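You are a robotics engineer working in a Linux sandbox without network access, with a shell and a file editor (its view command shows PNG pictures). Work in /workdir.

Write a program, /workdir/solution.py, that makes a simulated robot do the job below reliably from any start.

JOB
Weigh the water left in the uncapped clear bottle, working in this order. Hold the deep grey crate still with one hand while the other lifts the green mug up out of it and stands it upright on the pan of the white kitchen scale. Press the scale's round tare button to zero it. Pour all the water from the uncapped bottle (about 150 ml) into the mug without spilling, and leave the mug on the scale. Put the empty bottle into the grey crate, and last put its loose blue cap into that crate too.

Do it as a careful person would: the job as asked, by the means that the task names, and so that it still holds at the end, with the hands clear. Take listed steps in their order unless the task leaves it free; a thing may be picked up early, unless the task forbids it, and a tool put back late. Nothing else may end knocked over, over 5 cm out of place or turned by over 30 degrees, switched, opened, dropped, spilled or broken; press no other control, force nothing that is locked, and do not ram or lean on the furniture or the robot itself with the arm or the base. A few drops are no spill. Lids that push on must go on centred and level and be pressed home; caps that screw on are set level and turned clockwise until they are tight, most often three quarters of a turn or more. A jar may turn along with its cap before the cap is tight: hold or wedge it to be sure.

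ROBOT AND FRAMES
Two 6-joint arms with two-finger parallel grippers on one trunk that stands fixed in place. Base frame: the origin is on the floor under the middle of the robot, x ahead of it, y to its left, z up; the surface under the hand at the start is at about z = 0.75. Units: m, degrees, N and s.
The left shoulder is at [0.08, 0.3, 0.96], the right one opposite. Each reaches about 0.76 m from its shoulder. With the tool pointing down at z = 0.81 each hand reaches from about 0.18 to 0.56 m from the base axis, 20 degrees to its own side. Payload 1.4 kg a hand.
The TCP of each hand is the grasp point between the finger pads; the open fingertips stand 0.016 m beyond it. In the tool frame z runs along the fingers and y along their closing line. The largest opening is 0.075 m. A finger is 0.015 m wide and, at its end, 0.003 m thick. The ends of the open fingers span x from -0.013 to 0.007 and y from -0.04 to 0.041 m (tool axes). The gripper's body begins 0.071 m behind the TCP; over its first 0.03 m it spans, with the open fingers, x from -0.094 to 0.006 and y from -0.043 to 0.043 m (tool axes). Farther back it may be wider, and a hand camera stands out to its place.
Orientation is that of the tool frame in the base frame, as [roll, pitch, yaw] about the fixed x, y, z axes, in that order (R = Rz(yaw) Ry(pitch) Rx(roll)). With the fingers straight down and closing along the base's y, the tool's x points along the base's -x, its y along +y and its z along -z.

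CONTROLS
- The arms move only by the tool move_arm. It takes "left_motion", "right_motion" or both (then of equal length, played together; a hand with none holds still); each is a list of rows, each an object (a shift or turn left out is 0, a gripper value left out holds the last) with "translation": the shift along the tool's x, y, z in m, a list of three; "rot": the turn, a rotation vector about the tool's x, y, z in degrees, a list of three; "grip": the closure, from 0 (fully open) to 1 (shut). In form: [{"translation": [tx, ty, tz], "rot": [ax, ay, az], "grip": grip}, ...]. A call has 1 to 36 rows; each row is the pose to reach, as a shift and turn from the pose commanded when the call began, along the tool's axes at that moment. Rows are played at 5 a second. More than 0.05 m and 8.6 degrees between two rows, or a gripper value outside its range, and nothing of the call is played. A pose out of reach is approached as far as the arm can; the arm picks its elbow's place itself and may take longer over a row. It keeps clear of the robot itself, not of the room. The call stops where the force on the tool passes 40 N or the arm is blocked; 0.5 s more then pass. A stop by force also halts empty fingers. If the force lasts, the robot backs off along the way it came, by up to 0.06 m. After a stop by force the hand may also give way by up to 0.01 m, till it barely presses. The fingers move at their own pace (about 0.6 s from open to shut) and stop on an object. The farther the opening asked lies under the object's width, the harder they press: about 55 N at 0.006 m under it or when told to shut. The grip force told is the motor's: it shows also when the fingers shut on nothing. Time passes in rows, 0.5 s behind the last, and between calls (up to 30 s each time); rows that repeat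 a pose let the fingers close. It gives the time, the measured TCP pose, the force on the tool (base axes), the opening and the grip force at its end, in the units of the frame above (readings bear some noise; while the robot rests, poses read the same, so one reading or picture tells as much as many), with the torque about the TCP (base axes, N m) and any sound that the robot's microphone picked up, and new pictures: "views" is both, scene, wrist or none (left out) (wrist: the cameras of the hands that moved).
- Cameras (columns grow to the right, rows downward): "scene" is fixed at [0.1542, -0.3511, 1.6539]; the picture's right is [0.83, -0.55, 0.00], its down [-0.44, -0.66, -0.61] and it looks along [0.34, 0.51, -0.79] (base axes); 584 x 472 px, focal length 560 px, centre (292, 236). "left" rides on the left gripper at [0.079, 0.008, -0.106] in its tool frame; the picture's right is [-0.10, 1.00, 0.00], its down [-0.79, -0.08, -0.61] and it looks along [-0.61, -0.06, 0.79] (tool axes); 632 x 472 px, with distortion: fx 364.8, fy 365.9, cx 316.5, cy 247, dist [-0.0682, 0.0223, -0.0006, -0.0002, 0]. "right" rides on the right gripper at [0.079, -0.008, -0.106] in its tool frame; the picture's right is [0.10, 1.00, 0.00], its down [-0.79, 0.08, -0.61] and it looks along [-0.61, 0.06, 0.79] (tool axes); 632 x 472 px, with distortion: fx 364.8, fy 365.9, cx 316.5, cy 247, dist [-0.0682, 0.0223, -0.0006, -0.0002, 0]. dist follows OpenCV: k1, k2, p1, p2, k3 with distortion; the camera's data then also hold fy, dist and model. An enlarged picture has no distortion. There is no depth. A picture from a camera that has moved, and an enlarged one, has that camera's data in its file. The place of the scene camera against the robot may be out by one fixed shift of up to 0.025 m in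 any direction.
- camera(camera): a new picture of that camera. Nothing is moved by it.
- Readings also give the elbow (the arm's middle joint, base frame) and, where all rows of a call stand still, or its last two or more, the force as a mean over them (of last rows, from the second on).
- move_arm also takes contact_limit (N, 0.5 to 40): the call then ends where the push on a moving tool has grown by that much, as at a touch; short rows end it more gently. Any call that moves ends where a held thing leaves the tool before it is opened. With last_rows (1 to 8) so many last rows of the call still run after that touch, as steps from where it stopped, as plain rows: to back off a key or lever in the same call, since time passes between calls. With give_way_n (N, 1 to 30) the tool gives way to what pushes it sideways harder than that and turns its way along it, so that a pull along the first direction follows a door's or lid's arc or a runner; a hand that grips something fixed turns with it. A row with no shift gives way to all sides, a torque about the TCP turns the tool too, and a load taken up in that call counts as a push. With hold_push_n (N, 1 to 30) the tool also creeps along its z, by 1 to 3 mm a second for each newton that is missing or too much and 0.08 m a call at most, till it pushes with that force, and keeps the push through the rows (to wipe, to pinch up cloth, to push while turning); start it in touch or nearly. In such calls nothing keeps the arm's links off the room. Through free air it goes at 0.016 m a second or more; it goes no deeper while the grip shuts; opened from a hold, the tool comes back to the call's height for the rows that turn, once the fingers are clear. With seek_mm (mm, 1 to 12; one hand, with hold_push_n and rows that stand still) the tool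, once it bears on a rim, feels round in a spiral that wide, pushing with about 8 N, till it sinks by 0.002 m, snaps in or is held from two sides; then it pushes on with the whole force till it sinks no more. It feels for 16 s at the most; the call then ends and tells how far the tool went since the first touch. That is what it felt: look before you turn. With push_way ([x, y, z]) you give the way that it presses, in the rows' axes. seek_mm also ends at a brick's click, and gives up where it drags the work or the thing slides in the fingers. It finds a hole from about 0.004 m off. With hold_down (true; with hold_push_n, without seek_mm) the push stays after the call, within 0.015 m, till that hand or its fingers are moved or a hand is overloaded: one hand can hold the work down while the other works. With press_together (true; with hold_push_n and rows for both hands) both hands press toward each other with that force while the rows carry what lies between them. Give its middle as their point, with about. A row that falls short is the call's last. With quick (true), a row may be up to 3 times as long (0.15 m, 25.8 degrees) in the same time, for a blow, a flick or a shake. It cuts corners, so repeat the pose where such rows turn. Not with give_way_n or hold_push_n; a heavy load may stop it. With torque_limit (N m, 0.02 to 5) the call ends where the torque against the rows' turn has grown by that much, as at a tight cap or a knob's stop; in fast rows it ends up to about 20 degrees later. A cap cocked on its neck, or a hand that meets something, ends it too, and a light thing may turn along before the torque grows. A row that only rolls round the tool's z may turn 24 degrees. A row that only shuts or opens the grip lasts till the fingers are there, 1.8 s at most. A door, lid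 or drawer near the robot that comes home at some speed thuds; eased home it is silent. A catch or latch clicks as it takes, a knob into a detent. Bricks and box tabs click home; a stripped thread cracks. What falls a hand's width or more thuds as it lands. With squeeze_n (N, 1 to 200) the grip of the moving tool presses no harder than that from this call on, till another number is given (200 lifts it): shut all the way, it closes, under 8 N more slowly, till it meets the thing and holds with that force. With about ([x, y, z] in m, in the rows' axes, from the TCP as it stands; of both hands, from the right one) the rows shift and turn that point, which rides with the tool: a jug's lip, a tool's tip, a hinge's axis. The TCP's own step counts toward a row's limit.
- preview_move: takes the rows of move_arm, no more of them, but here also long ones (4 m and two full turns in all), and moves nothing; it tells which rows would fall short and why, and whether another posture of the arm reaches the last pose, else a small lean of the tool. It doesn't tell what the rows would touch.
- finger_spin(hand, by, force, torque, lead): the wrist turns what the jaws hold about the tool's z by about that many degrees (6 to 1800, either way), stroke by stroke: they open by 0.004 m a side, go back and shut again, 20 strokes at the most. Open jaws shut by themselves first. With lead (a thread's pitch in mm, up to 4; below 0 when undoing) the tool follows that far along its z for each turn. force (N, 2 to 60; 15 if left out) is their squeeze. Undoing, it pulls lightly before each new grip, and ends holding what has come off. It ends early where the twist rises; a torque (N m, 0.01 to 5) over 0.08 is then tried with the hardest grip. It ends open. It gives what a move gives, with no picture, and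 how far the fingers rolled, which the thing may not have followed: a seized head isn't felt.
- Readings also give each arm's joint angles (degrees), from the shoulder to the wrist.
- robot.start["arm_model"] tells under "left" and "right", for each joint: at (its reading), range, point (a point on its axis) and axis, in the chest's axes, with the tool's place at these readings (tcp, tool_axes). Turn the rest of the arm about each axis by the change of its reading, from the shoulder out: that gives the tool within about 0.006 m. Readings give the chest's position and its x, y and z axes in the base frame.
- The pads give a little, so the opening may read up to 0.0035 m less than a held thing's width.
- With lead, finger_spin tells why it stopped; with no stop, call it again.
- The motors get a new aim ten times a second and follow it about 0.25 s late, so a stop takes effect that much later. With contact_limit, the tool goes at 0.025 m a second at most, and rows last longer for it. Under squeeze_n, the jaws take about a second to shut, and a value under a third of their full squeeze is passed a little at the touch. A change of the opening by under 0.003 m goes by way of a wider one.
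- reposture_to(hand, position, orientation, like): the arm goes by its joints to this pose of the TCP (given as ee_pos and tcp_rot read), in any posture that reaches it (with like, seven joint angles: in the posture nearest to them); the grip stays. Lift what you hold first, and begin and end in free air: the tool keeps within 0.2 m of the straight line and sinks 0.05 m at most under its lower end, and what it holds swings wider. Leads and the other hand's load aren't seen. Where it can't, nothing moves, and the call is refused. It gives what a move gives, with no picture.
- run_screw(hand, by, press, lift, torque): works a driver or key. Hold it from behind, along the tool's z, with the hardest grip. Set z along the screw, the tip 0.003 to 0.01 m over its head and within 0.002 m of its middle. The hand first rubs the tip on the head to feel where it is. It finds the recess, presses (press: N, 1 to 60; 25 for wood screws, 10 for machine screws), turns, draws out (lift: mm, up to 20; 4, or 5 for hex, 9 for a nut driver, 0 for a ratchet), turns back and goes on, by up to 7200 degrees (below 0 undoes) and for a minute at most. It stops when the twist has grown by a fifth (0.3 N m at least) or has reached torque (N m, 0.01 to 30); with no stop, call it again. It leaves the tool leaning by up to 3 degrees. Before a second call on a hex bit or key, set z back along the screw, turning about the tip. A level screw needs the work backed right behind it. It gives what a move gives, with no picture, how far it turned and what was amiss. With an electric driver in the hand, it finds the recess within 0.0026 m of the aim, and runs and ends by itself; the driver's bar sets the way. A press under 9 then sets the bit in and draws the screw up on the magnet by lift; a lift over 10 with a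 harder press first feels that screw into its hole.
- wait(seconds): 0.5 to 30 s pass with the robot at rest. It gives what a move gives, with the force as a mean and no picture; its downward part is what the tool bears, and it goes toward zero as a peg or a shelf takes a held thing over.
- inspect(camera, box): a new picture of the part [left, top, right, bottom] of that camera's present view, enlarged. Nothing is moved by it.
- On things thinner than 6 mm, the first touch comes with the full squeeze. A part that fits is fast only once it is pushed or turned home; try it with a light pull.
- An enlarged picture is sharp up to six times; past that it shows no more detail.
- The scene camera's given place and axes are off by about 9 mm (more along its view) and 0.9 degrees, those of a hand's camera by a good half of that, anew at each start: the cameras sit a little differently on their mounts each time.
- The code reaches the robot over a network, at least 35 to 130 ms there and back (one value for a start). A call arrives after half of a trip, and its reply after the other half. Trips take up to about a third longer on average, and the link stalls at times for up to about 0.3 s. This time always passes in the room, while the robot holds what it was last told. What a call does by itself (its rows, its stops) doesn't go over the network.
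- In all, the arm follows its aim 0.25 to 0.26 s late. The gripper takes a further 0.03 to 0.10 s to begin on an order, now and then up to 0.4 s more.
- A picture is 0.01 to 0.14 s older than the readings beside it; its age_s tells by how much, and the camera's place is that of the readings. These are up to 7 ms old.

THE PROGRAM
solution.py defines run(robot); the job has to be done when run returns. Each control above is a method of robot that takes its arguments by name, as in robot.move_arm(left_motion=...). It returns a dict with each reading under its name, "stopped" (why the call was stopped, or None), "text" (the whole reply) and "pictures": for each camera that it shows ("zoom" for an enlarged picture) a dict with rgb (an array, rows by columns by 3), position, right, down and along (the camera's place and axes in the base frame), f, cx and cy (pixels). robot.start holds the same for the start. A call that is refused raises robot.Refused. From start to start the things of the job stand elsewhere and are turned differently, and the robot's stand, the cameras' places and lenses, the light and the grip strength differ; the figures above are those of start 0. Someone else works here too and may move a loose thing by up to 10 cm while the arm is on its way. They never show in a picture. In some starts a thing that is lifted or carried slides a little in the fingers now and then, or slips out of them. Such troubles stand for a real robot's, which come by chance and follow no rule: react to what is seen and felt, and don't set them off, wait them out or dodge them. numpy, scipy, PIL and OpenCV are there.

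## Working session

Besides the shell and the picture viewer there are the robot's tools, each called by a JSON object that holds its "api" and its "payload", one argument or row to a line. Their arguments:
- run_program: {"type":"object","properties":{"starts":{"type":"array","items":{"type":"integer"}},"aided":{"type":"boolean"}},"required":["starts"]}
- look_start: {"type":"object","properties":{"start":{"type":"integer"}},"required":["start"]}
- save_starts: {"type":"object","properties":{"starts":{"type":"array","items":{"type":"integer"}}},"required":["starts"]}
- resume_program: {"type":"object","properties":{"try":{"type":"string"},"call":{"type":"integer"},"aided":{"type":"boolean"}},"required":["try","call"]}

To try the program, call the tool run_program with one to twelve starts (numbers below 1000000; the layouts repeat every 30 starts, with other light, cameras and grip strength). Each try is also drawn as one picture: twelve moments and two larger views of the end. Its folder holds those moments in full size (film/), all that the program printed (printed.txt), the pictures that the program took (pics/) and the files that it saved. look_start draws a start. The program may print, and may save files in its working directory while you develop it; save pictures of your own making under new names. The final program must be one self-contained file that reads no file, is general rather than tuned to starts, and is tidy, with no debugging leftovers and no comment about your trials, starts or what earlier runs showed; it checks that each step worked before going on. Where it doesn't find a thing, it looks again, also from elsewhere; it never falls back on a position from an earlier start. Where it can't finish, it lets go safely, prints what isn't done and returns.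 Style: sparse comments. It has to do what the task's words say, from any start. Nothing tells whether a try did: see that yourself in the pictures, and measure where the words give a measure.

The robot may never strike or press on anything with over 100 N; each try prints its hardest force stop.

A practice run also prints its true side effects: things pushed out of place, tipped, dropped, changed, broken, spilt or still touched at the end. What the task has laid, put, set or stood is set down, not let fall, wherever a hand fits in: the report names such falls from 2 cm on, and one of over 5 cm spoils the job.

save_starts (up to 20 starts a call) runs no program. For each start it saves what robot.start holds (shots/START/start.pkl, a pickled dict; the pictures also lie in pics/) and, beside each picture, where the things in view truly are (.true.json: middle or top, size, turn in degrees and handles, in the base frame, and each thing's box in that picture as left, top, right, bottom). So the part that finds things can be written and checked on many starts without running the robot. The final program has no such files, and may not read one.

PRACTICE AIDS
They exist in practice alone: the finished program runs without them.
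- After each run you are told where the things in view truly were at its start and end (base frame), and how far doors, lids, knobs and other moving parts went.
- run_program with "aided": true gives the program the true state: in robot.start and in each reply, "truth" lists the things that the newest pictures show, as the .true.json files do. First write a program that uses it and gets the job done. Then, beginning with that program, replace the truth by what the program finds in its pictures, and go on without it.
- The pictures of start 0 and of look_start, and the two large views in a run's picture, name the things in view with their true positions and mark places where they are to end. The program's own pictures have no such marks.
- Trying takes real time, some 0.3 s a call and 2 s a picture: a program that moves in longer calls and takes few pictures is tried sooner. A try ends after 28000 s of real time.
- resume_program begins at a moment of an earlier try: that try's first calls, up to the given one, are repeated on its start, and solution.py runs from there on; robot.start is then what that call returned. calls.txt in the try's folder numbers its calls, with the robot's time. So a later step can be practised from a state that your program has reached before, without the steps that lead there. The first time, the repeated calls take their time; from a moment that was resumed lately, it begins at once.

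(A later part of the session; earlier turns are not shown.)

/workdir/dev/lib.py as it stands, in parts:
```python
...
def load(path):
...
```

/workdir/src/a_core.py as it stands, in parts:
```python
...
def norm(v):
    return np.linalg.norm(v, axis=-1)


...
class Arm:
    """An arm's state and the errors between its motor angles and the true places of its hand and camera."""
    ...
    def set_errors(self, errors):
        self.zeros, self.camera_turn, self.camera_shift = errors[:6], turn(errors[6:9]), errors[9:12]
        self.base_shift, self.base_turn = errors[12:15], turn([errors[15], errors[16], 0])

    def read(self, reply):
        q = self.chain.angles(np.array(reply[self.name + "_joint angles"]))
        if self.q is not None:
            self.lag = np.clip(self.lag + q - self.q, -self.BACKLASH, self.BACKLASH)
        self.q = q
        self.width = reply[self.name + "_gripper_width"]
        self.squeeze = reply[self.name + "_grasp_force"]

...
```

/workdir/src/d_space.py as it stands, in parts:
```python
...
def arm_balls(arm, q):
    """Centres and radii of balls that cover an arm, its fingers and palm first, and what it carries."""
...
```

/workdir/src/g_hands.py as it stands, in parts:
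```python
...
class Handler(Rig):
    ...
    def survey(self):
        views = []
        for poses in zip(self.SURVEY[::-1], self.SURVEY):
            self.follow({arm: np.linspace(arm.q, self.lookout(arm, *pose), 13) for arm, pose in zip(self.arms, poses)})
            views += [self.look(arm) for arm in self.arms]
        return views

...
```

```bash
cd /workdir && cat src/g_hands.py
```

```text
# ---------------------------------------------------------------- handling things

class Handler(Rig):
    """Keeps track of where the things stand, and looks at, picks up and sets down one of them."""
    # Poses of the left hand, mirrored for the right: x, y, z, heading, tilt, roll.
    SURVEY = [(0.41, 0.36, 1.04, -55, 33, 0), (0.34, 0.28, 1.04, 0, 15, 0), (0.23, 0.27, 1.05, -35, 27, -45),
              (0.22, 0.24, 1.04, -15, 18, -10), (0.48, 0.21, 1.06, -35, 25, -75), (0.37, 0.20, 1.05, 35, 25, 75),
              (0.41, 0.15, 1.05, -50, 28, 75), (0.25, 0.16, 1.12, -30, 30, -5), (0.32, 0.11, 1.04, 30, 28, 0),
              (0.37, 0.08, 1.04, -15, 25, -5)]
    REST = (0.28, 0.33, 1.06, -30, 22, 0)

    def __init__(self, robot):
        super().__init__(robot)
        self.things, self.label = {}, None

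    def lookout(self, arm, x, y, z, heading, tilt, roll):
        return arm.solve(vec(x, y * arm.side, z), aim(heading * arm.side, tilt, roll * arm.side))

    def resting(self, arm):
        return arm.but(q=self.lookout(arm, *self.REST))

    def other(self, arm):
        return self.right if arm.side > 0 else self.left

    def space(self, arm, touch=(), other=None):
        things = {name: thing for name, thing in self.things.items() if not arm.load or name != arm.grip.name}
        return Space(arm, other or self.other(arm), things, touch)

    def travel(self, arm, goal):
        if abs(goal - arm.q).max() > 1.5:
            self.follow({arm: self.space(arm).route(goal)}, 0.8 if arm.load else 1.0)

    def rest(self, arm):
        self.travel(arm, self.resting(arm).q)

    def slide(self, arm, pos, rot=None, speed=0.5):
        self.follow({arm: self.line(arm, pos, rot)}, speed)

    def rise(self, arm):
        """Takes a low hand straight up, tilting it only as far as its wrist needs."""
        pos, rot = arm.pose(arm.q)
        if pos[2] < TABLE + 0.25:
            places = np.linspace(pos, vec(pos[0], pos[1], TABLE + 0.28), 13)
            excess = np.maximum(arm.solve(places, rot)[:, 3] - arm.chain.high[3] + 6, 0)
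            across_arm = arc(1, 0, arm.q[0] + 90)
            self.play({arm: arm.solve(places, turn(-excess[:, None] * across_arm) @ rot)}, 0.7)

    def survey(self):
        views = []
        for poses in zip(self.SURVEY[::-1], self.SURVEY):
            self.follow({arm: np.linspace(arm.q, self.lookout(arm, *pose), 13) for arm, pose in zip(self.arms, poses)})
            views += [self.look(arm) for arm in self.arms]
        return views

    def lift(self, pos):
        """How far a thing that stands at pos has to rise to be free."""
        return UP * np.where(inside(self.things["crate"], pos), CRATE_HEIGHT + 0.01, 0.05)[..., None]

    def floor(self, pos):
        """The height of the surface that a small thing stands on at pos."""
        on_scale = to_rectangle(self.things["scale"].local(pos), SCALE_HALF) < 0
        return TABLE + SCALE_HEIGHT * on_scale + CRATE_FLOOR * inside(self.things["crate"], pos)

    def spot(self, name, views, reach):
        """Seeks a thing in the views, around where it was last known to be."""
        kind = KINDS[name]
        found = search(kind, views, self.things[name], reach, self.floor if kind.radius else lambda pos: TABLE)
        if name == "mug":
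            found.rot = handle_yaw(found, views)
        if found.score > kind.least:
            self.things[name] = found
        return found.score > kind.least

    def confirm(self, arm, name, kind=None):
        """Whether the hand's camera shows a thing close to where it should be."""
        kind, view, thing = kind or KINDS[name], self.look(arm), self.things[name]
        if name == "crate":
            return norm(search(kind, [view], thing, 0.11, lambda pos: TABLE).pos - thing.pos) < 0.015
        found = nearby(kind, view, thing)
        if found.score > 0.8 * kind.least:
            self.things[name] = found
        return found.score > 0.8 * kind.least

    def viewpoints(self, arm, name, other=None):
        """Motor angles from which the arm's camera shows a thing, the best first, each from another side."""
        target, space = self.things[name].at(KINDS[name].pivot), self.space(arm, other=other)
        distances = (0.44, 0.5) if name == "crate" else (0.34, 0.41, 0.48)
        heading, tilt, roll, distance = grid(np.arange(-90, 91, 15), np.arange(0, 41, 10), (-60, 0, 60), distances)
        rot = aim(heading, tilt, roll)
        eye = target - distance[:, None] * (rot @ vec(-sin(19), 0, cos(19)))
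        pos, side, steepness = eye - rot @ arm.camera.pos, bearing(eye - target), unit(eye - target)[:, 2]
        merit = space.merit([pos], rot) + steepness - distance - norm(pos - arm.pose()[0])
        merit -= 2 * ~space.in_sight(eye, target, name)
        merit[pos[:, 2] < TABLE + 0.26] = -np.inf
        for _ in range(4):
            best = merit.argmax()
            if merit[best] > -np.inf:
                yield arm.solve(pos[best], rot[best])
            merit[abs(wrap(side - side[best])) < 30] = -np.inf

    def find(self, arm, name, reach=0.13):
        """Looks at a thing from above, from ever other sides, till two views agree on it."""
        self.rise(arm)
        views = []
        for q in self.viewpoints(arm, name):
            self.travel(arm, q)
            views.append(self.look(arm))
            if len(views) > 1 and self.spot(name, views, reach):
                return
        raise Failure(f"the {name} is not to be seen")

    def grips(self, arm, grip, thing=None, other=None):
        """The candidates for a grip: poses and merits."""
        thing = thing or self.things[grip.name]
        offset, rot, cost = grip.candidates(thing)
        pos, back = thing.pos + offset, grip.back(rot)
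        space = self.space(arm.but(width=grip.opening), grip.touch, other)
        space.things[grip.name] = thing
        lifted = [pos + self.lift(thing.pos)] if grip.name in LOAD_BALLS else []
        return pos, rot, space.merit([pos, pos + back / 2, pos + back, *lifted], rot) - cost

    def choose(self, arm, grip, onward):
        """The best grip, given the merit of what follows from it."""
        pos, rot, merit = self.grips(arm, grip)
        best, most = None, -np.inf
        for i in np.argsort(-merit):
            if merit[i] + 1 <= most:
                break
            total = merit[i] + onward(pos[i], rot[i])
            if total > most:
                best, most = i, total
        if best is None:
            raise Failure(f"the {arm.name} hand has no way to the {grip.name}")
        return pos[best], rot[best]

    def approach(self, arm, grip, onward):
        """Brings the hand to the start of its way in, with the thing in fresh view, and tells the pose of the grip."""
        self.fingers(arm, grip.opening)
        watcher, steady = self.other(arm) if grip is CRATE_RIM else arm, False
        for _ in range(4):
            pos, rot = self.choose(arm, grip, onward)
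            before = self.things[grip.name].pos
            self.travel(arm, arm.solve(pos + grip.back(rot), rot))
            if self.confirm(watcher, grip.name, grip.close_up) or steady:
                arm.grip = grip
                return pos + self.things[grip.name].pos - before, rot
            self.find(watcher, grip.name)
            if watcher is not arm:
                self.rest(watcher)
            steady = norm(self.things[grip.name].pos - before) < 0.006
        raise Failure(f"the {grip.name} does not stay in one place")

    def take(self, arm, grip, onward):
        """Closes the fingers on a thing and tells where it is in the hand."""
        pos, rot = self.approach(arm, grip, onward)
        self.settle(arm, pos + grip.back(rot), rot, 0.0025)
        self.slide(arm, pos, rot, 0.4)
        self.settle(arm, pos, rot)
        held = self.things[grip.name].seen_from(*arm.pose())
        self.fingers(arm, 0, grip.force)
        if not grip.widths[0] < arm.width < grip.widths[1]:
            raise Failure(f"the fingers missed the {grip.name}")
        return held

    def pick(self, arm, grip, onward):
        """Takes and lifts a thing; onward gives the merit of what follows for a place of it in the hand."""
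        held = self.take(arm, grip, lambda pos, rot: onward(self.things[grip.name].seen_from(pos, rot)))
        if grip is BOTTLE_BODY:
            self.label = imprint(self.look(arm), held.carried_to(*arm.pose()))
        arm.load = held
        self.slide(arm, arm.pose(arm.q)[0] + self.lift(self.things.pop(grip.name).pos))
        self.check_load(arm)

    def check_load(self, arm):
        """Makes sure that the fingers still hold their thing, and tells whether its place in them is known."""
        if arm.width < EMPTY:
            raise Failure(f"the {arm.grip.name} has slipped out")
        view = self.look(arm)
        if arm.grip is BOTTLE_BODY:
            bottle = track(self.label, view, arm.load.carried_to(*view.hand))
            if bottle.score < self.label.least:
                return False
            arm.load = bottle.seen_from(*view.hand)
        return True

    def let_go(self, arm):
        """Opens the fingers and backs out of the grip."""
        if arm.grip:
            grip, (pos, rot) = arm.grip, arm.pose(arm.q)
            if arm.load:
                thing = arm.load.carried_to(pos, rot)
                self.things[grip.name] = Thing(vec(*thing.pos[:2], self.floor(thing.pos)), about("z", thing.yaw))
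            arm.grip = arm.load = None
            self.fingers(arm, grip.opening)
            self.play({arm: self.line(arm, pos + grip.back(rot))}, 0.5)

    def placings(self, arm, grip, held, spots, other=None):
        """The candidates for standing a held thing on one of the spots (x, y, z, cost): poses and merits."""
        index, yaw = grid(np.arange(len(spots)), np.arange(0, 360, 10))
        rot = about("z", yaw) @ held.rot.T
        pos = spots[index, :3] - rot @ held.pos
        space = self.space(arm.but(width=grip.opening, grip=grip, load=held), grip.touch, other)
        merit = space.merit([pos + UP * 0.03, pos + self.lift(spots[index, :3])], rot)
        space.arm.load = None
        return pos, rot, merit + space.merit([pos, pos + grip.back(rot)], rot) - 1 - spots[index, 3]

    def press_down(self, arm, pos, rot, lag):
        """Lowers the hand to pos and, if need be, past it, till it lags behind its aim by that much."""
        self.slide(arm, pos + UP * 0.015, rot, 0.4)
        self.settle(arm, pos + UP * 0.015, rot, 0.002)
        steps = pos + UP * np.arange(0.015, -0.03, -0.004)[:, None]
        for above, below in zip(steps, steps[1:]):
            if self.play({arm: arm.solve(np.array([above, below]), rot)}) or arm.pose(arm.q)[0][2] - below[2] > lag:
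                return
        raise Failure(f"the {arm.name} hand meets nothing where it should")

    def put(self, arm, spots):
        grip = arm.grip
        for _ in range(3):
            held = arm.load
            pos, rot, merit = self.placings(arm, grip, held, spots)
            best = merit.argmax()
            if merit[best] == -np.inf:
                raise Failure(f"there is no room to set the {grip.name} down")
            place = held.carried_to(pos[best], rot[best])
            self.travel(arm, arm.solve(pos[best] + self.lift(place.pos), rot[best]))
            self.check_load(arm)
            if norm(arm.load.pos - held.pos) < 0.008:
                break
        rot = place.rot @ arm.load.rot.T
        self.press_down(arm, place.pos - rot @ arm.load.pos, rot, 0.004)
        self.let_go(arm)
        if not self.confirm(arm, grip.name, grip.close_up):
            self.find(arm, grip.name)
```

```bash
cd /workdir && cat src/h_job.py
```

```text
# ---------------------------------------------------------------- the job

class Job(Handler):
    # Where each thing is sought first: x, y and reach.
    REGIONS = {"crate": (0.5, 0.22, 0.17), "scale": (0.47, -0.05, 0.2), "mug": (0.48, 0.2, 0.2),
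               "bottle": (0.45, -0.2, 0.22), "cap": (0.52, -0.2, 0.24)}

    def __init__(self, robot):
        super().__init__(robot)
        self.zeroed, self.emptied, self.grams = False, False, None
        self.steps = [("stand the mug on the scale", self.stand_mug, self.on_pan),
                      ("zero the scale", self.tare, lambda: self.zeroed),
                      ("pour the water into the mug", self.pour, lambda: self.emptied),
                      ("read the water's weight", self.weigh, lambda: self.grams is not None),
                      ("put the bottle into the crate", self.stow_bottle, lambda: self.in_crate("bottle")),
                      ("put the cap into the crate", self.stow_cap, lambda: self.in_crate("cap"))]

    def orient(self):
        """Looks round with both hands, calibrates the arms on those pictures and finds the things in them."""
        for arm in self.arms:
            self.fingers(arm, OPENING)
            self.rise(arm)
        views = self.survey()
        calibrate(self.arms, views)
        for name, (x, y, reach) in self.REGIONS.items():
            thing = self.things.setdefault(name, Thing(vec(x, y, TABLE), np.eye(3)))
            if not self.spot(name, views, reach):
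                arm = self.left if thing.pos[1] > 0 else self.right
                self.rest(self.other(arm))
                self.find(arm, name, reach)
                self.rest(arm)

    def pan_spots(self):
        x, y = grid(*[(-0.022, 0, 0.022)] * 2)
        return np.c_[self.things["scale"].at(PAN + vec(x, y, 0)), np.hypot(x, y) * 10]

    def table_spots(self, name):
        """Places on the table round the scale that are no nearer to the table's edge than the crate is."""
        edge, outward = rectangle(np.zeros(3), SCALE_HALF, 5)
        spots = np.concatenate([self.things["scale"].at(edge + outward * gap) for gap in (0.045, 0.075)])
        spots = spots[self.things["crate"].local(spots)[:, 0] > KINDS[name].radius - CRATE_HALF[0]]
        spots = spots[~inside(self.things["crate"], spots)]
        return np.c_[spots[:, :2], np.tile([TABLE, 0], (len(spots), 1))]

    def crate_spots(self):
        x, y = grid(*[np.linspace(-1, 1, n) * (half - CRATE_WALL - 0.058) for half, n in zip(CRATE_HALF, (7, 6))])
        return np.c_[self.things["crate"].at(vec(x, y, CRATE_FLOOR)), 0 * x]

    def on_pan(self):
        mug = self.things.get("mug")
        return mug and abs(self.things["scale"].local(mug.pos) - PAN)[:2].max() < 0.038

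    def in_crate(self, name):
        return name in self.things and inside(self.things["crate"], self.things[name].pos)

    def withdraw(self, arm):
        self.let_go(arm)
        self.rest(arm)

    def carry(self, arm, grip, spots):
        self.pick(arm, grip, lambda held: self.placings(arm, grip, held, spots)[2].max())
        self.put(arm, spots)

    def stand_mug(self):
        left, right = self.arms

        def hold_merit(pos, rot):
            holding = right.but(q=right.solve(pos, rot), width=CRATE_WALL)
            on_pan = [Thing(spot[:3], self.things["mug"].rot) for spot in self.pan_spots()[::2]]
            placing = max(self.grips(left, MUG_RIM, mug, holding)[2].max() for mug in on_pan)
            return 0.7 * self.grips(left, MUG_RIM, other=holding)[2].max() + 0.3 * max(placing, -3)

        def pan_merit(held, other):
            return self.placings(left, MUG_RIM, held, self.pan_spots(), other)[2].max()

        if self.in_crate("mug"):
            self.take(right, CRATE_RIM, hold_merit)
        self.pick(left, MUG_RIM, lambda held: max(pan_merit(held, right), pan_merit(held, self.resting(right)) - 4))
        if pan_merit(left.load, right) == -np.inf:
            self.withdraw(right)
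        self.put(left, self.pan_spots())
        self.withdraw(left)
        self.withdraw(right)

    def read_display(self, arm):
        """Reads the scale from where the hand is and, if that fails, from elsewhere."""
        scale = self.things["scale"]
        for q in (arm.q, *self.viewpoints(arm, "scale")):
            self.travel(arm, q)
            view = self.zoom(arm, scale.at(DISPLAY + vec(*grid((-0.025, 0.025), (-0.075, 0.045)), 0)))
            grams = view and grams_shown(view, nearby(KINDS["scale"], view, scale))
            if grams is not None:
                self.rest(arm)
                return grams
        raise Failure("the scale's display can't be read")

    def tare(self):
        if not self.confirm(self.right, "bottle"):
            self.find(self.right, "bottle")
            self.rest(self.right)
        arm = max(self.arms, key=lambda arm: self.grips(arm, TARE)[2].max())
        self.press_down(arm, *self.approach(arm, TARE, lambda pos, rot: 1), 0.009)
        self.withdraw(arm)
        self.zeroed = self.on_pan() and self.read_display(self.right) == 0

    def tipping(self, held, heading, spin, tilts):
        """The hand's poses that tip the bottle over the mug."""
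        pos, rot = pouring(self.things["mug"].at(UP * MUG_HEIGHT), heading, spin, tilts)
        return pos - rot @ held.rot.T @ held.pos, rot @ held.rot.T

    def best_tipping(self, held):
        """The merit of the best way to tip the bottle over the mug, its heading, and the bottle's spin."""
        heading, spin = grid(np.arange(0, 360, 15), np.arange(0, 360, 15))
        pos, rot = self.tipping(held, heading, spin, np.linspace(TIPS[0], TIPS[-1], 7)[:, None])
        merit = self.space(self.right.but(width=2 * BOTTLE_RADIUS, grip=BOTTLE_BODY, load=held)).merit(pos, rot)
        return merit.max(), heading[merit.argmax()], spin[merit.argmax()]

    def pour(self):
        left, right = self.arms

        def path(first, last):
            return right.solve(*self.tipping(right.load, heading, spin, np.linspace(first, last, 13)))

        def watch_mug():
            for q in self.viewpoints(left, "mug", right.but(q=np.r_[path(TIPS[0], TIPS[-1])[::2], [right.q]])):
                self.travel(left, q)
                if self.confirm(left, "mug"):
                    return
            raise Failure("the mug is not where it was")

        self.pick(right, BOTTLE_BODY, lambda held: self.best_tipping(held)[0])
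        merit, heading, spin = self.best_tipping(right.load)
        if merit == -np.inf:
            raise Failure("the right arm has no way to tip the bottle over the mug")
        watch_mug()
        self.travel(right, path(TIPS[0], TIPS[1])[0])
        if not self.confirm(left, "mug"):
            watch_mug()
        tilt = TIPS[0]
        try:
            for goal in TIPS[1:]:
                tracked = self.check_load(right)
                ahead = path(tilt, min(goal, TIPS[-1] - 6))
                if not tracked or right.chain.slack(ahead).min() < 1 or self.space(right).clearance(ahead).min() < 0:
                    raise Failure("the bottle has slid too far in the fingers")
                if tilt == TIPS[2]:
                    self.settle(right, *right.pose(ahead[0]), 0.003)
                self.follow({right: np.r_[[right.q], path(tilt, goal)[2:]]}, np.clip((goal - tilt) / 36, 0.16, 0.7))
                tilt = goal
            self.call("wait", seconds=3)
            self.check_load(right)
            self.emptied = right.load.carried_to(*right.pose()).lean > TIPS[-1] - 9
        finally:
            self.play({right: np.r_[[right.q], path(tilt, TIPS[0])[1:]]}, 0.7)
        self.rest(left)
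        spots = self.table_spots("bottle")
        spots[:, 3] = [1 - self.grips(right.but(load=None), BOTTLE_NECK, Thing(spot[:3], np.eye(3)))[2].max() for spot in spots]
        self.put(right, spots)
        self.rise(right)

    def weigh(self):
        self.rest(self.right)
        self.grams = self.read_display(self.right)

    def stow_bottle(self):
        self.carry(self.right, BOTTLE_NECK, self.crate_spots())

    def stow_cap(self):
        left, right = self.arms

        def left_merit(pos):
            return self.grips(left, CAP_SIDES, Thing(pos, np.eye(3)), self.resting(right))[2].max()

        if left_merit(self.things["cap"].pos) < -1.5:
            spots = self.table_spots("cap")
            spots[:, 3] = [1 - left_merit(spot[:3]) for spot in spots]
            self.carry(right, CAP_SIDES, spots)
        self.withdraw(right)
        self.carry(left, CAP_SIDES, self.crate_spots())
        self.withdraw(left)

    def work(self):
        self.orient()
        for words, step, done in self.steps:
            if not done():
                step()
                if not done():
                    raise Failure(f"the try to {words} did not work")

    def free(self, arm):
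        """Sets down what the hand carries, lets go and takes the hand out of the way."""
        self.call("wait", seconds=1)
        if arm.load and arm.width > EMPTY:
            self.put(arm, np.r_[self.table_spots(arm.grip.name), self.crate_spots()])
        self.let_go(arm)
        self.rise(arm)
        if self.things:
            self.rest(arm)

    def abandon(self, arm):
        """Lowers what the hand carries where it is, and lets go."""
        if arm.load:
            foot = arm.load.carried_to(*arm.pose()).pos
            self.play({arm: self.line(arm, arm.pose()[0] - UP * (foot[2] - self.floor(foot)))}, 0.3, contact_limit=12)
        self.let_go(arm)
        self.rise(arm)

    def attempt(self, action, *arguments):
        try:
            action(*arguments)
            return True
        except (Failure, self.robot.Refused) as trouble:
            print(f"Trouble: {trouble}.")
            return False


def run(robot):
    job = Job(robot)
    for _ in range(7):
        if job.attempt(job.work):
            print(f"Done. The water in the mug weighs {job.grams} g.")
            if job.grams < 0.9 * WATER_GRAMS:
                print("That is less than the bottle should have held; some water may have missed the mug.")
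            return
        for arm in (*job.arms, job.left):
            job.attempt(job.free, arm)
        for arm in job.arms:
            if arm.grip:
                job.attempt(job.abandon, arm)
    print("Not done: " + "; ".join(words for words, _, done in job.steps if not done()) + ".")
```

```bash
cd /workdir && ls dev dev/parts runs | head -120; cat dev/build.sh; cat dev/parts/none.py; cat dev/t20.py; cat dev/off.py
```

```text
dev:
a.png
anchor.py
anchor2.py
b.png
build.sh
calib_test.py
design.py
fitmodel.py
fitmodel2.py
fitmodel3.py
geom.py
kin0.py
lib.py
m0.png
m1.png
m2.png
m3.png
montage.py
off.py
parts
plan0.py
plan1.py
plan2.py
plan3.py
sfm.py
sim.py
t1.py
t10.py
t11.py
t12.py
t13.py
t14.py
t15.py
t16.py
t17.py
t18.py
t19.py
t2.py
t20.py
t21.py
t22.py
t23.py
t24.py
t25.py
t3.py
t4.py
t5.py
t6.py
t7.py
t8.py
t9.py
tips.py
views.py

dev/parts:
base0.py
exp1.py
exp2.py
exp3.py
exp4.py
exp5.py
logger.py
none.py
rig0.py

runs:
002_start0
002_start3
003_start0
003_start3
003_start4
004_start13
006_start0
006_start10
006_start12
006_start15
006_start17
006_start18
006_start3
006_start6
006_start7
006_start8
007_start0
007_start6
008_start0
009_start0
009_start6
010_start0
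011_start1
011_start10
011_start17
011_start2
011_start3
011_start5
011_start6
011_start8
012_start17
012_start3
012_start30
012_start38
012_start39
012_start41
012_start42
012_start46
012_start48
012_start6
#!/bin/bash
# usage: build.sh [experiment file]  -> dev build with logger ; build.sh final
cd /workdir
if [ "$1" = final ]; then cat src/*.py > solution.py; else cat src/*.py $1 dev/parts/logger.py > solution.py; fi
python -c "import ast;ast.parse(open('solution.py').read())"; wc -l solution.py

from dev.off import *
L,arms,V=survey('runs/011_start8');r=L[62][2]
for a in arms: a.read(r)
for cal in (1,0):
  if not cal:
    for a in arms: a.set_errors(np.zeros(17))
  (c1,r1),(c2,r2)=[arm_balls(a,a.q) for a in arms]
  D=norm(c1[:,None]-c2[None])-r1[:,None]-r2[None]
  for k in np.argsort(D.ravel())[:4]:
    i,j=np.unravel_index(k,D.shape);print(i,j,D[i,j].round(3),c1[i],c2[j])
print(len(r1))
import sys,time,warnings
from dev.lib import *
warnings.simplefilter('ignore')
for _f in sorted(glob.glob('/workdir/src/[a-y]*.py')): exec(compile(open(_f).read(),_f,'exec'))
def replay(run):
    L=load(run);s=L[0][2];arms=[Arm(h,s) for h in('left','right')];V=[];last=None
    for i,(n,k,r) in enumerate(L):
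        if 't' in r and 'left_joint angles' in r:
            for a in arms: a.read(r)
        for c,p in (r.get('pictures') or {}).items():
            c2=k.get('camera') if c=='zoom' else c
            if c2!='scene':
                v=View(p,arms[c2=='right']);v.i=i;v.zoom=c=='zoom';v.reply=r;V.append(v)
    return L,arms,V
def fmt(x): return [np.round(k*Arm.SPREAD*([1]*9+[1000]*6+[1,1]),1) for k in x.reshape(2,-1)]
def survey(run):
    L,arms,V=replay(run);V=[v for v in V if v.i>0]
    if not os.path.exists(run+'/x.pkl'): pickle.dump(calibrate(arms,V[:20]),open(run+'/x.pkl','wb'))
    x=pickle.load(open(run+'/x.pkl','rb'))
    for a,e in zip(arms,x.reshape(2,-1)): a.set_errors(e*a.SPREAD)
    for v in V: v.place()
    return L,arms,V
def true_things(r):
    T={}
    for t in r['truth']:
        if 'centre' in t: T[t['name']]=t
    o={}
    for k,n,dy in(('crate','spare crate',0),('scale','kitchen scale',90),('mug','mug',0),('bottle','water bottle',0),('cap','lid',0)):
        if n in T:
            t=T[n];o[k]=Thing(vec(*t['centre'][:2],t['foot_top_z'][0]),about('z',float(t['yaw']+dy)))
            if k=='mug': o[k].pos=o[k].at([-0.019,0,0])
    return o
def crop(v,p,size,out=200):
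    c=v.project(np.array(p));w=365*size/norm(p-v.camera.pos)
    M=np.array([[out/w,0,out/2-c[0]*out/w],[0,out/w,out/2-c[1]*out/w]])
    return cv2.warpAffine(v.rgb,M,(out,out),flags=cv2.INTER_CUBIC),M
def sees(v,p):
    c=v.project(np.array(p)).round().astype(int);return 0<=c[0]<632 and 0<=c[1]<472 and v.free()[c[1],c[0]]
```

```bash
cd /workdir && ls runs/012_start39 | head -30; cat runs/012_start39/printed.txt | head -40; sed -n 40,90p runs/012_start39/calls.txt | cut -c1-260
```

```text
calls.txt
film
film.png
log.pkl
pics
printed.txt
solution.py
state_orient_108.pkl
state_orient_146.pkl
state_orient_184.pkl
state_orient_222.pkl
state_orient_260.pkl
state_orient_34.pkl
trace.txt
Trouble: a move was stopped: row 2 (row 2: the arm would meet the other arm; short by 0.009 m and 1.0 degrees).
Trouble: a move was stopped: row 1 (row 1: the arm would meet the other arm; short by 0.005 m and 1.0 degrees).
Trouble: a move was stopped: row 1 (row 1: the arm would meet the other arm; short by 0.003 m and 1.0 degrees).
Trouble: a move was stopped: row 1 (row 1: the arm would meet the other arm; short by 0.006 m and 1.0 degrees).
Trouble: a move was stopped: row 7 (row 7: the arm would meet the other arm; short by 0.007 m and 1.0 degrees).
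Trouble: a move was stopped: row 1 (row 1: the arm would meet the other arm; short by 0.007 m and 1.0 degrees).
Trouble: a move was stopped: row 15 (row 15: joint 4 at its end (1 is at the shoulder); short by 0.027 m and 3.0 degrees).
Trouble: the left hand has no way to the mug.
Trouble: the left hand has no way to the mug.
Trouble: the left hand has no way to the mug.
Trouble: the left hand has no way to the mug.
Trouble: the left hand has no way to the mug.
Not done: stand the mug on the scale; zero the scale; pour the water into the mug; read the water's weight; put the bottle into the crate; put the cap into the crate.
40 78.6 s move_arm
41 79.7 s move_arm
42 82.7 s move_arm
43 84.0 s move_arm
44 87.3 s move_arm
45 87.4 s camera
46 90.0 s move_arm
47 91.1 s move_arm
48 93.3 s move_arm
49 97.7 s move_arm
50 97.7 s camera
51 105.3 s move_arm
52 105.4 s camera
53 106.4 s move_arm
54 107.9 s wait
55 110.1 s move_arm
56 111.7 s wait
57 113.0 s move_arm
58 113.8 s move_arm
59 114.6 s move_arm
60 116.5 s move_arm
61 118.1 s wait
62 120.1 s move_arm
63 120.9 s move_arm
64 122.3 s move_arm
65 124.4 s move_arm
66 127.0 s move_arm
67 128.3 s move_arm
68 129.7 s move_arm
69 132.0 s move_arm
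70 133.9 s move_arm
71 135.5 s wait
72 137.3 s move_arm
73 138.9 s wait
74 147.6 s move_arm
75 149.2 s wait
76 152.7 s move_arm
77 153.9 s move_arm
78 155.0 s move_arm
79 158.0 s move_arm
80 158.3 s camera
81 158.4 s camera
82 162.2 s move_arm
83 162.2 s camera
84 162.3 s camera
85 166.1 s move_arm
86 166.1 s camera
87 166.2 s camera
88 172.0 s move_arm
89 172.0 s camera
90 172.1 s camera
```

```bash
cd /workdir && cat > dev/t26.py <<'E'
from dev.off import *
import sys
L,arms,V=survey(sys.argv[1])
x=pickle.load(open(sys.argv[1]+'/x.pkl','rb'));print(fmt(x))
for c in map(int,sys.argv[2:]):
  r=L[c][2]
  for a in arms: a.read(r)
  print(c,L[c][0],r.get('stopped'),[a.q.round(1) for a in arms],[a.width for a in arms])
  for cal in (1,0):
    for a,e in zip(arms,x.reshape(2,-1)): a.set_errors(e*a.SPREAD*cal); a.SAG=Arm.SAG*cal
    (c1,r1),(c2,r2)=[arm_balls(a,a.q) for a in arms]
    D=norm(c1[:,None]-c2[None])-r1[:,None]-r2[None]
    for k in np.argsort(D.ravel())[:2]:
      i,j=np.unravel_index(k,D.shape);print('  cal',cal,i,j,D[i,j].round(3),c1[i].round(3),c2[j].round(3))
E
python -m dev.t26 runs/012_start39 51 53 55 57 59 76; cat dev/parts/logger.py; sed -n 1,200p runs/012_start39/trace.txt | cut -c1-220 | sed -n 1,70p
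```

```text
[array([-0.7,  0.1,  0.5, -2.8,  2.4, -0.4,  0.3, -0.4, -0.2, -5.1,  1.7,  7.3, -8.2, -0.9,  5.7, -0.1,  0.1]), array([ 0. ,  0.1,  0.4,  5.5,  1. ,  1.1,  0.1,  0.3,  0.2, -9.4, -2.4,  7.2, 26. , -4.8, -2.4,  0.2, -0.2])]
51 move_arm None [array([-44.2,  51.1, -36.3,  55.2,  23.8, -44.2]), array([ 66.6,  20.5,  30.1, -19.4, -62.6,  33.5])] [0.0071, 0.0104]
  cal 1 26 18 0.03 [ 0.328 -0.062  0.94 ] [0.303 0.01  0.953]
  cal 1 30 37 0.033 [0.213 0.139 1.13 ] [0.245 0.063 1.044]
  cal 0 30 37 0.013 [0.222 0.143 1.126] [0.22  0.069 1.059]
  cal 0 31 37 0.04 [0.272 0.093 1.159] [0.22  0.069 1.059]
53 move_arm None [array([-44.1,  51. , -33.6,  53.3,  23.6, -44. ]), array([ 66.6,  20.5,  30.1, -19.4, -62.5,  33.5])] [0.0071, 0.0104]
  cal 1 26 18 0.029 [ 0.326 -0.059  0.929] [0.303 0.01  0.953]
  cal 1 30 37 0.034 [0.213 0.14  1.13 ] [0.245 0.063 1.044]
  cal 0 30 37 0.014 [0.222 0.143 1.126] [0.22  0.069 1.059]
  cal 0 31 37 0.038 [0.273 0.093 1.156] [0.22  0.069 1.059]
55 move_arm None [array([-44.2,  51.1, -33.6,  53.3,  23.6, -44. ]), array([ 66.6,  20.5,  30.1, -19.4, -62.5,  33.5])] [0.0071, 0.0103]
  cal 1 26 18 0.029 [ 0.325 -0.06   0.928] [0.303 0.01  0.953]
  cal 1 30 37 0.033 [0.213 0.139 1.13 ] [0.245 0.063 1.044]
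  cal 0 30 37 0.013 [0.222 0.143 1.126] [0.22  0.069 1.059]
  cal 0 31 37 0.037 [0.273 0.092 1.155] [0.22  0.069 1.059]
57 move_arm None [array([-44.2,  51.1, -33.6,  53.3,  23.6, -44. ]), array([ 66.6,  20.4,  30.2, -19.4, -62.5,  33.5])] [0.0071, 0.0462]
  cal 1 26 15 0.017 [ 0.325 -0.06   0.928] [ 0.331 -0.003  0.939]
  cal 1 19 12 0.026 [ 0.425 -0.026  0.955] [0.382 0.007 0.942]
  cal 0 30 37 0.014 [0.222 0.143 1.126] [0.22  0.069 1.059]
  cal 0 26 15 0.028 [ 0.331 -0.052  0.933] [0.311 0.011 0.953]
59 move_arm None [array([-44.2,  51.1, -33.6,  53.3,  23.6, -44. ]), array([ 66.6,  20.4,  30.2, -19.4, -62.5,  33.5])] [0.0071, 0.0462]
  cal 1 26 15 0.017 [ 0.325 -0.06   0.928] [ 0.331 -0.003  0.939]
  cal 1 19 12 0.026 [ 0.425 -0.026  0.955] [0.382 0.007 0.942]
  cal 0 30 37 0.014 [0.222 0.143 1.126] [0.22  0.069 1.059]
  cal 0 26 15 0.028 [ 0.331 -0.052  0.933] [0.311 0.011 0.953]
76 move_arm None [array([ -5.3,   4.8, -19.7,  87.7,  -1.1,  17.2]), array([-14.9, -20.6,  10.5,  77.4,  14.1, -40.9])] [0.0749, 0.0749]
  cal 1 17 8 0.451 [0.389 0.205 1.175] [ 0.301 -0.269  1.144]
  cal 1 16 8 0.459 [0.359 0.218 1.162] [ 0.301 -0.269  1.144]
  cal 0 17 8 0.454 [0.387 0.206 1.173] [ 0.29  -0.27   1.152]
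  cal 0 16 8 0.461 [0.357 0.219 1.161] [ 0.29  -0.27   1.152]

import pickle as _pickle
class _Log:
    def __init__(self, robot):
        self._r = robot; self.start = robot.start; self.Refused = robot.Refused
        self._f = open("log.pkl", "wb"); self._n = 0
        self._put("start", {}, robot.start)
    def _put(self, name, kw, reply):
        r = dict(reply)
        if r.get("pictures"):
            r["pictures"] = {c: {**p, "rgb": cv2.imencode(".png", p["rgb"])[1]} for c, p in r["pictures"].items()}
        _pickle.dump((name, kw, r), self._f); self._f.flush()
    def __getattr__(self, name):
        def call(**kw):
            reply = getattr(self._r, name)(**kw)
            self._n += 1
            self._put(name, kw, reply)
            return reply
        return call
_run = run
def run(robot):
    _run(_Log(robot))

_TRUTH = {}
_tf = None
def _desc(rot):
    z = rot[:, 2]; return f"h{bearing(-rot[:,0]+z):.0f} t{np.degrees(np.arccos(-z[2])):.0f}"
def _note(self, *a):
    global _tf
    _tf = _tf or open("trace.txt", "w")
    print(self.robot._n, *a, file=_tf, flush=True)
def _true(name):
    t = _TRUTH.get({"crate": "spare crate", "scale": "kitchen scale", "mug": "mug", "bottle": "water bottle", "cap": "lid"}[name])
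    if not t or "centre" not in t: return None
    p = vec(*t["centre"][:2], t["foot_top_z"][0])
    if name == "mug": p = p + arc(-0.019, 0, t["yaw"])
    return p
_put0 = _Log._put
def _put1(self, name, kw, reply):
    if reply.get("truth"):
        _TRUTH.clear(); _TRUTH.update({t["name"]: t for t in reply["truth"]})
    _put0(self, name, kw, reply)
_Log._put = _put1
def _wrap(name, show):
    f = getattr(Job, name, None)
    if f is None: return
    def g(self, *a, **k):
        try: r = f(self, *a, **k)
        except Failure as e:
            if not getattr(e, "noted", 0): _note(self, "FAILURE in", name, e); e.noted = 1
            raise
        s = show(self, r, *a, **k)
        if s: _note(self, name, s)
        return r
    setattr(Job, name, g)
def _mm(v): return np.round(np.asarray(v) * 1000).astype(int).tolist()
_wrap("spot", lambda s, r, name, views, *a, **k: f"{name} {bool(r)} {_mm(s.things[name].pos)} s{s.things[name].score:.2f} n{len(views)}" + (f" err{_mm(s.things[name].pos - _true(name))}" if _true(name) is not None else ""))
_wrap("choose", lambda s, r, arm, grip, *a: f"{arm.name} {grip.candidates.__name__} {_desc(r[1])} {_mm(r[0] - s.things[grip.name].pos)}")
_wrap("take", lambda s, r, arm, *a: f"w{arm.width*1000:.1f} f{arm.squeeze}")
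_wrap("press_down", lambda s, r, arm, pos, rot, *a: f"{_desc(rot)} off{_mm(arm.pose(arm.q)[0] - pos)} cmd{_mm(arm.pose(arm.command - arm.trim - arm.lead)[0] - pos)} F{s.reply[arm.name + '_ft_force']}")
_wrap("play", lambda s, r, *a, **k: r and f"STOP {r}")
for _n in ("travel", "find", "put", "pick", "pour", "tare", "work"): _wrap(_n, lambda *a, **k: None)
_wrap("confirm", lambda s, r, arm, name, *a: f"{name} {bool(r)} s{s.things[name].score:.2f}" + (f" err{_mm(s.things[name].pos - _true(name))}" if _true(name) is not None else ""))
def _load(s, r, arm):
    th = arm.load.carried_to(*arm.pose()); n = arm.grip.name
    t = _TRUTH.get({"mug": "mug", "bottle": "water bottle", "cap": "lid"}[n])
    c = {"mug": [.019, 0, .0475], "bottle": [0, 0, .1065], "cap": [0, 0, .0065]}[n]
    return f"{n} w{arm.width*1000:.1f} s{arm.load.score:.2f} lean{th.lean:.0f}" + (f" true{t['tilt']} err{_mm(th.at(c) - t['centre'])}" if t else "")
_wrap("check_load", _load)
def _save(self, tag):
    d = {k: v for k, v in self.__dict__.items() if k not in ("robot", "reply", "label", "steps")}
    import io
    class P(_pickle.Pickler):
        def reducer_override(self, o):
            if isinstance(o, type) and o.__name__ in ("Arm", "Chain", "Thing"): return eval, (o.__name__,)
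            if type(o).__name__ in ("Arm", "Chain", "Thing"): return dict, ({"_cls": type(o).__name__, **o.__dict__},)
            if type(o).__name__ == "Grip": return str, ("GRIP:" + next(k for k, v in globals().items() if v is o),)
            return NotImplemented
    with open(f"state_{tag}_{self.robot._n}.pkl", "wb") as f: P(f).dump(d)
def _restore(robot, path):
    memo = {}
    def back(o):
        if isinstance(o, dict) and "_cls" in o:
            if id(o) not in memo:
                memo[id(o)] = x = object.__new__(globals()[o["_cls"]]); x.__dict__.update({k: back(v) for k, v in o.items() if k != "_cls"})
            return memo[id(o)]
        if isinstance(o, dict): return {k: back(v) for k, v in o.items()}
        if isinstance(o, (list, tuple)): return type(o)(back(v) for v in o)
        if isinstance(o, str) and o.startswith("GRIP:"): return globals()[o[5:]]
        return o
    j = object.__new__(Job); _i = Handler.__init__; Handler.__init__ = lambda *a: None; Job.__init__(j, robot); Handler.__init__ = _i
    j.__dict__.update(back(_pickle.load(open(path, "rb")))); j.robot = robot
    return j
for _n in ("orient", "stand_mug", "tare", "pour", "stow_bottle"): _wrap(_n, lambda s, *a, _n=_n, **k: _save(s, _n))
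_wrap("free", lambda s, r, arm: arm.name)
_wrap("abandon", lambda s, r, arm: arm.name)
_g0 = grams_shown
_ZOOMS = []
def grams_shown(view, scale):
    r = _g0(view, scale); _ZOOMS.append(r); return r
_wrap("read_display", lambda s, r, arm: (str(_ZOOMS), _ZOOMS.clear())[0])
34 spot crate True [506, 178, 750] s0.40 n20
34 spot scale True [479, -110, 750] s0.69 n20 err[-1, 0, 0]
34 spot mug True [479, 150, 762] s0.64 n20 err[-2, 0, 0]
34 spot bottle True [442, -253, 750] s0.66 n20 err[-1, -1, 0]
34 spot cap True [608, -230, 750] s0.79 n20 err[-2, 0, 0]
35 choose right crate_rim h0 t73 [-128, -144, 165]
37 confirm crate True s0.40
42 take w10.4 f26.5
43 choose left mug_rim h-30 t35 [18, 30, 83]
45 confirm mug True s0.62 err[-3, 0, -1]
48 take w7.2 f46.4
50 check_load mug w7.1 s0.62 lean3 true3 err[-1, -2, -2]
52 check_load mug w7.1 s0.62 lean3 true2 err[-4, -2, 2]
53 play STOP row 2 (row 2: the arm would meet the other arm; short by 0.009 m and 1.0 degrees)
53 FAILURE in press_down a move was stopped: row 2 (row 2: the arm would meet the other arm; short by 0.009 m and 1.0 degrees)
55 play STOP row 1 (row 1: the arm would meet the other arm; short by 0.005 m and 1.0 degrees)
55 FAILURE in travel a move was stopped: row 1 (row 1: the arm would meet the other arm; short by 0.005 m and 1.0 degrees)
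58 play STOP row 1 (row 1: the arm would meet the other arm; short by 0.009 m and 1.0 degrees)
59 play STOP row 1 (row 1: the arm would meet the other arm; short by 0.009 m and 0.0 degrees)
60 play STOP row 1 (row 1: the arm would meet the other arm; short by 0.003 m and 1.0 degrees)
60 FAILURE in travel a move was stopped: row 1 (row 1: the arm would meet the other arm; short by 0.003 m and 1.0 degrees)
62 play STOP row 1 (row 1: the arm would meet the other arm; short by 0.006 m and 1.0 degrees)
62 FAILURE in travel a move was stopped: row 1 (row 1: the arm would meet the other arm; short by 0.006 m and 1.0 degrees)
63 play STOP row 1 (row 1: the arm would meet the other arm; short by 0.007 m and 0.0 degrees)
66 abandon left
69 play STOP row 8 (row 8: the arm would meet the other arm; short by 0.014 m and 0.0 degrees)
70 play STOP row 7 (row 7: the arm would meet the other arm; short by 0.007 m and 1.0 degrees)
70 FAILURE in orient a move was stopped: row 7 (row 7: the arm would meet the other arm; short by 0.007 m and 1.0 degrees)
72 play STOP row 1 (row 1: the arm would meet the other arm; short by 0.007 m and 1.0 degrees)
72 FAILURE in travel a move was stopped: row 1 (row 1: the arm would meet the other arm; short by 0.007 m and 1.0 degrees)
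74 free right
76 play STOP row 15 (row 15: joint 4 at its end (1 is at the shoulder); short by 0.027 m and 3.0 degrees)
76 FAILURE in travel a move was stopped: row 15 (row 15: joint 4 at its end (1 is at the shoulder); short by 0.027 m and 3.0 degrees)
108 spot crate True [506, 178, 750] s0.45 n20
108 spot scale True [479, -110, 750] s0.68 n20 err[-1, 0, 0]
108 spot mug True [458, -69, 768] s0.48 n20 err[-2, 0, 0]
108 spot bottle True [442, -251, 750] s0.62 n20 err[-1, 1, 0]
108 spot cap True [607, -229, 750] s0.75 n20 err[-3, 1, 0]
109 FAILURE in choose the left hand has no way to the mug
111 free left
113 free right
114 free left
146 spot crate True [505, 179, 750] s0.49 n20
146 spot scale True [478, -109, 750] s0.66 n20 err[-2, 1, 0]
146 spot mug True [458, -68, 768] s0.48 n20 err[-2, 1, 0]
146 spot bottle True [442, -251, 750] s0.67 n20 err[-1, 1, 0]
146 spot cap True [607, -229, 750] s0.78 n20 err[-3, 1, 0]
147 FAILURE in choose the left hand has no way to the mug
149 free left
151 free right
152 free left
184 spot crate True [507, 178, 750] s0.47 n20
184 spot scale True [478, -110, 750] s0.66 n20 err[-2, 0, 0]
184 spot mug True [458, -68, 768] s0.44 n20 err[-2, 0, 0]
184 spot bottle True [443, -252, 750] s0.65 n20 err[0, 0, 0]
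184 spot cap True [607, -230, 750] s0.80 n20 err[-3, 0, 0]
185 FAILURE in choose the left hand has no way to the mug
187 free left
189 free right
190 free left
222 spot crate True [505, 178, 750] s0.47 n20
222 spot scale True [477, -109, 750] s0.69 n20 err[-3, 1, 0]
222 spot mug True [456, -68, 768] s0.47 n20 err[-3, 0, 0]
222 spot bottle True [441, -251, 750] s0.65 n20 err[-2, 1, 0]
222 spot cap True [606, -229, 750] s0.74 n20 err[-4, 1, 0]
223 FAILURE in choose the left hand has no way to the mug
225 free left
227 free right
228 free left
260 spot crate True [507, 178, 750] s0.48 n20
```

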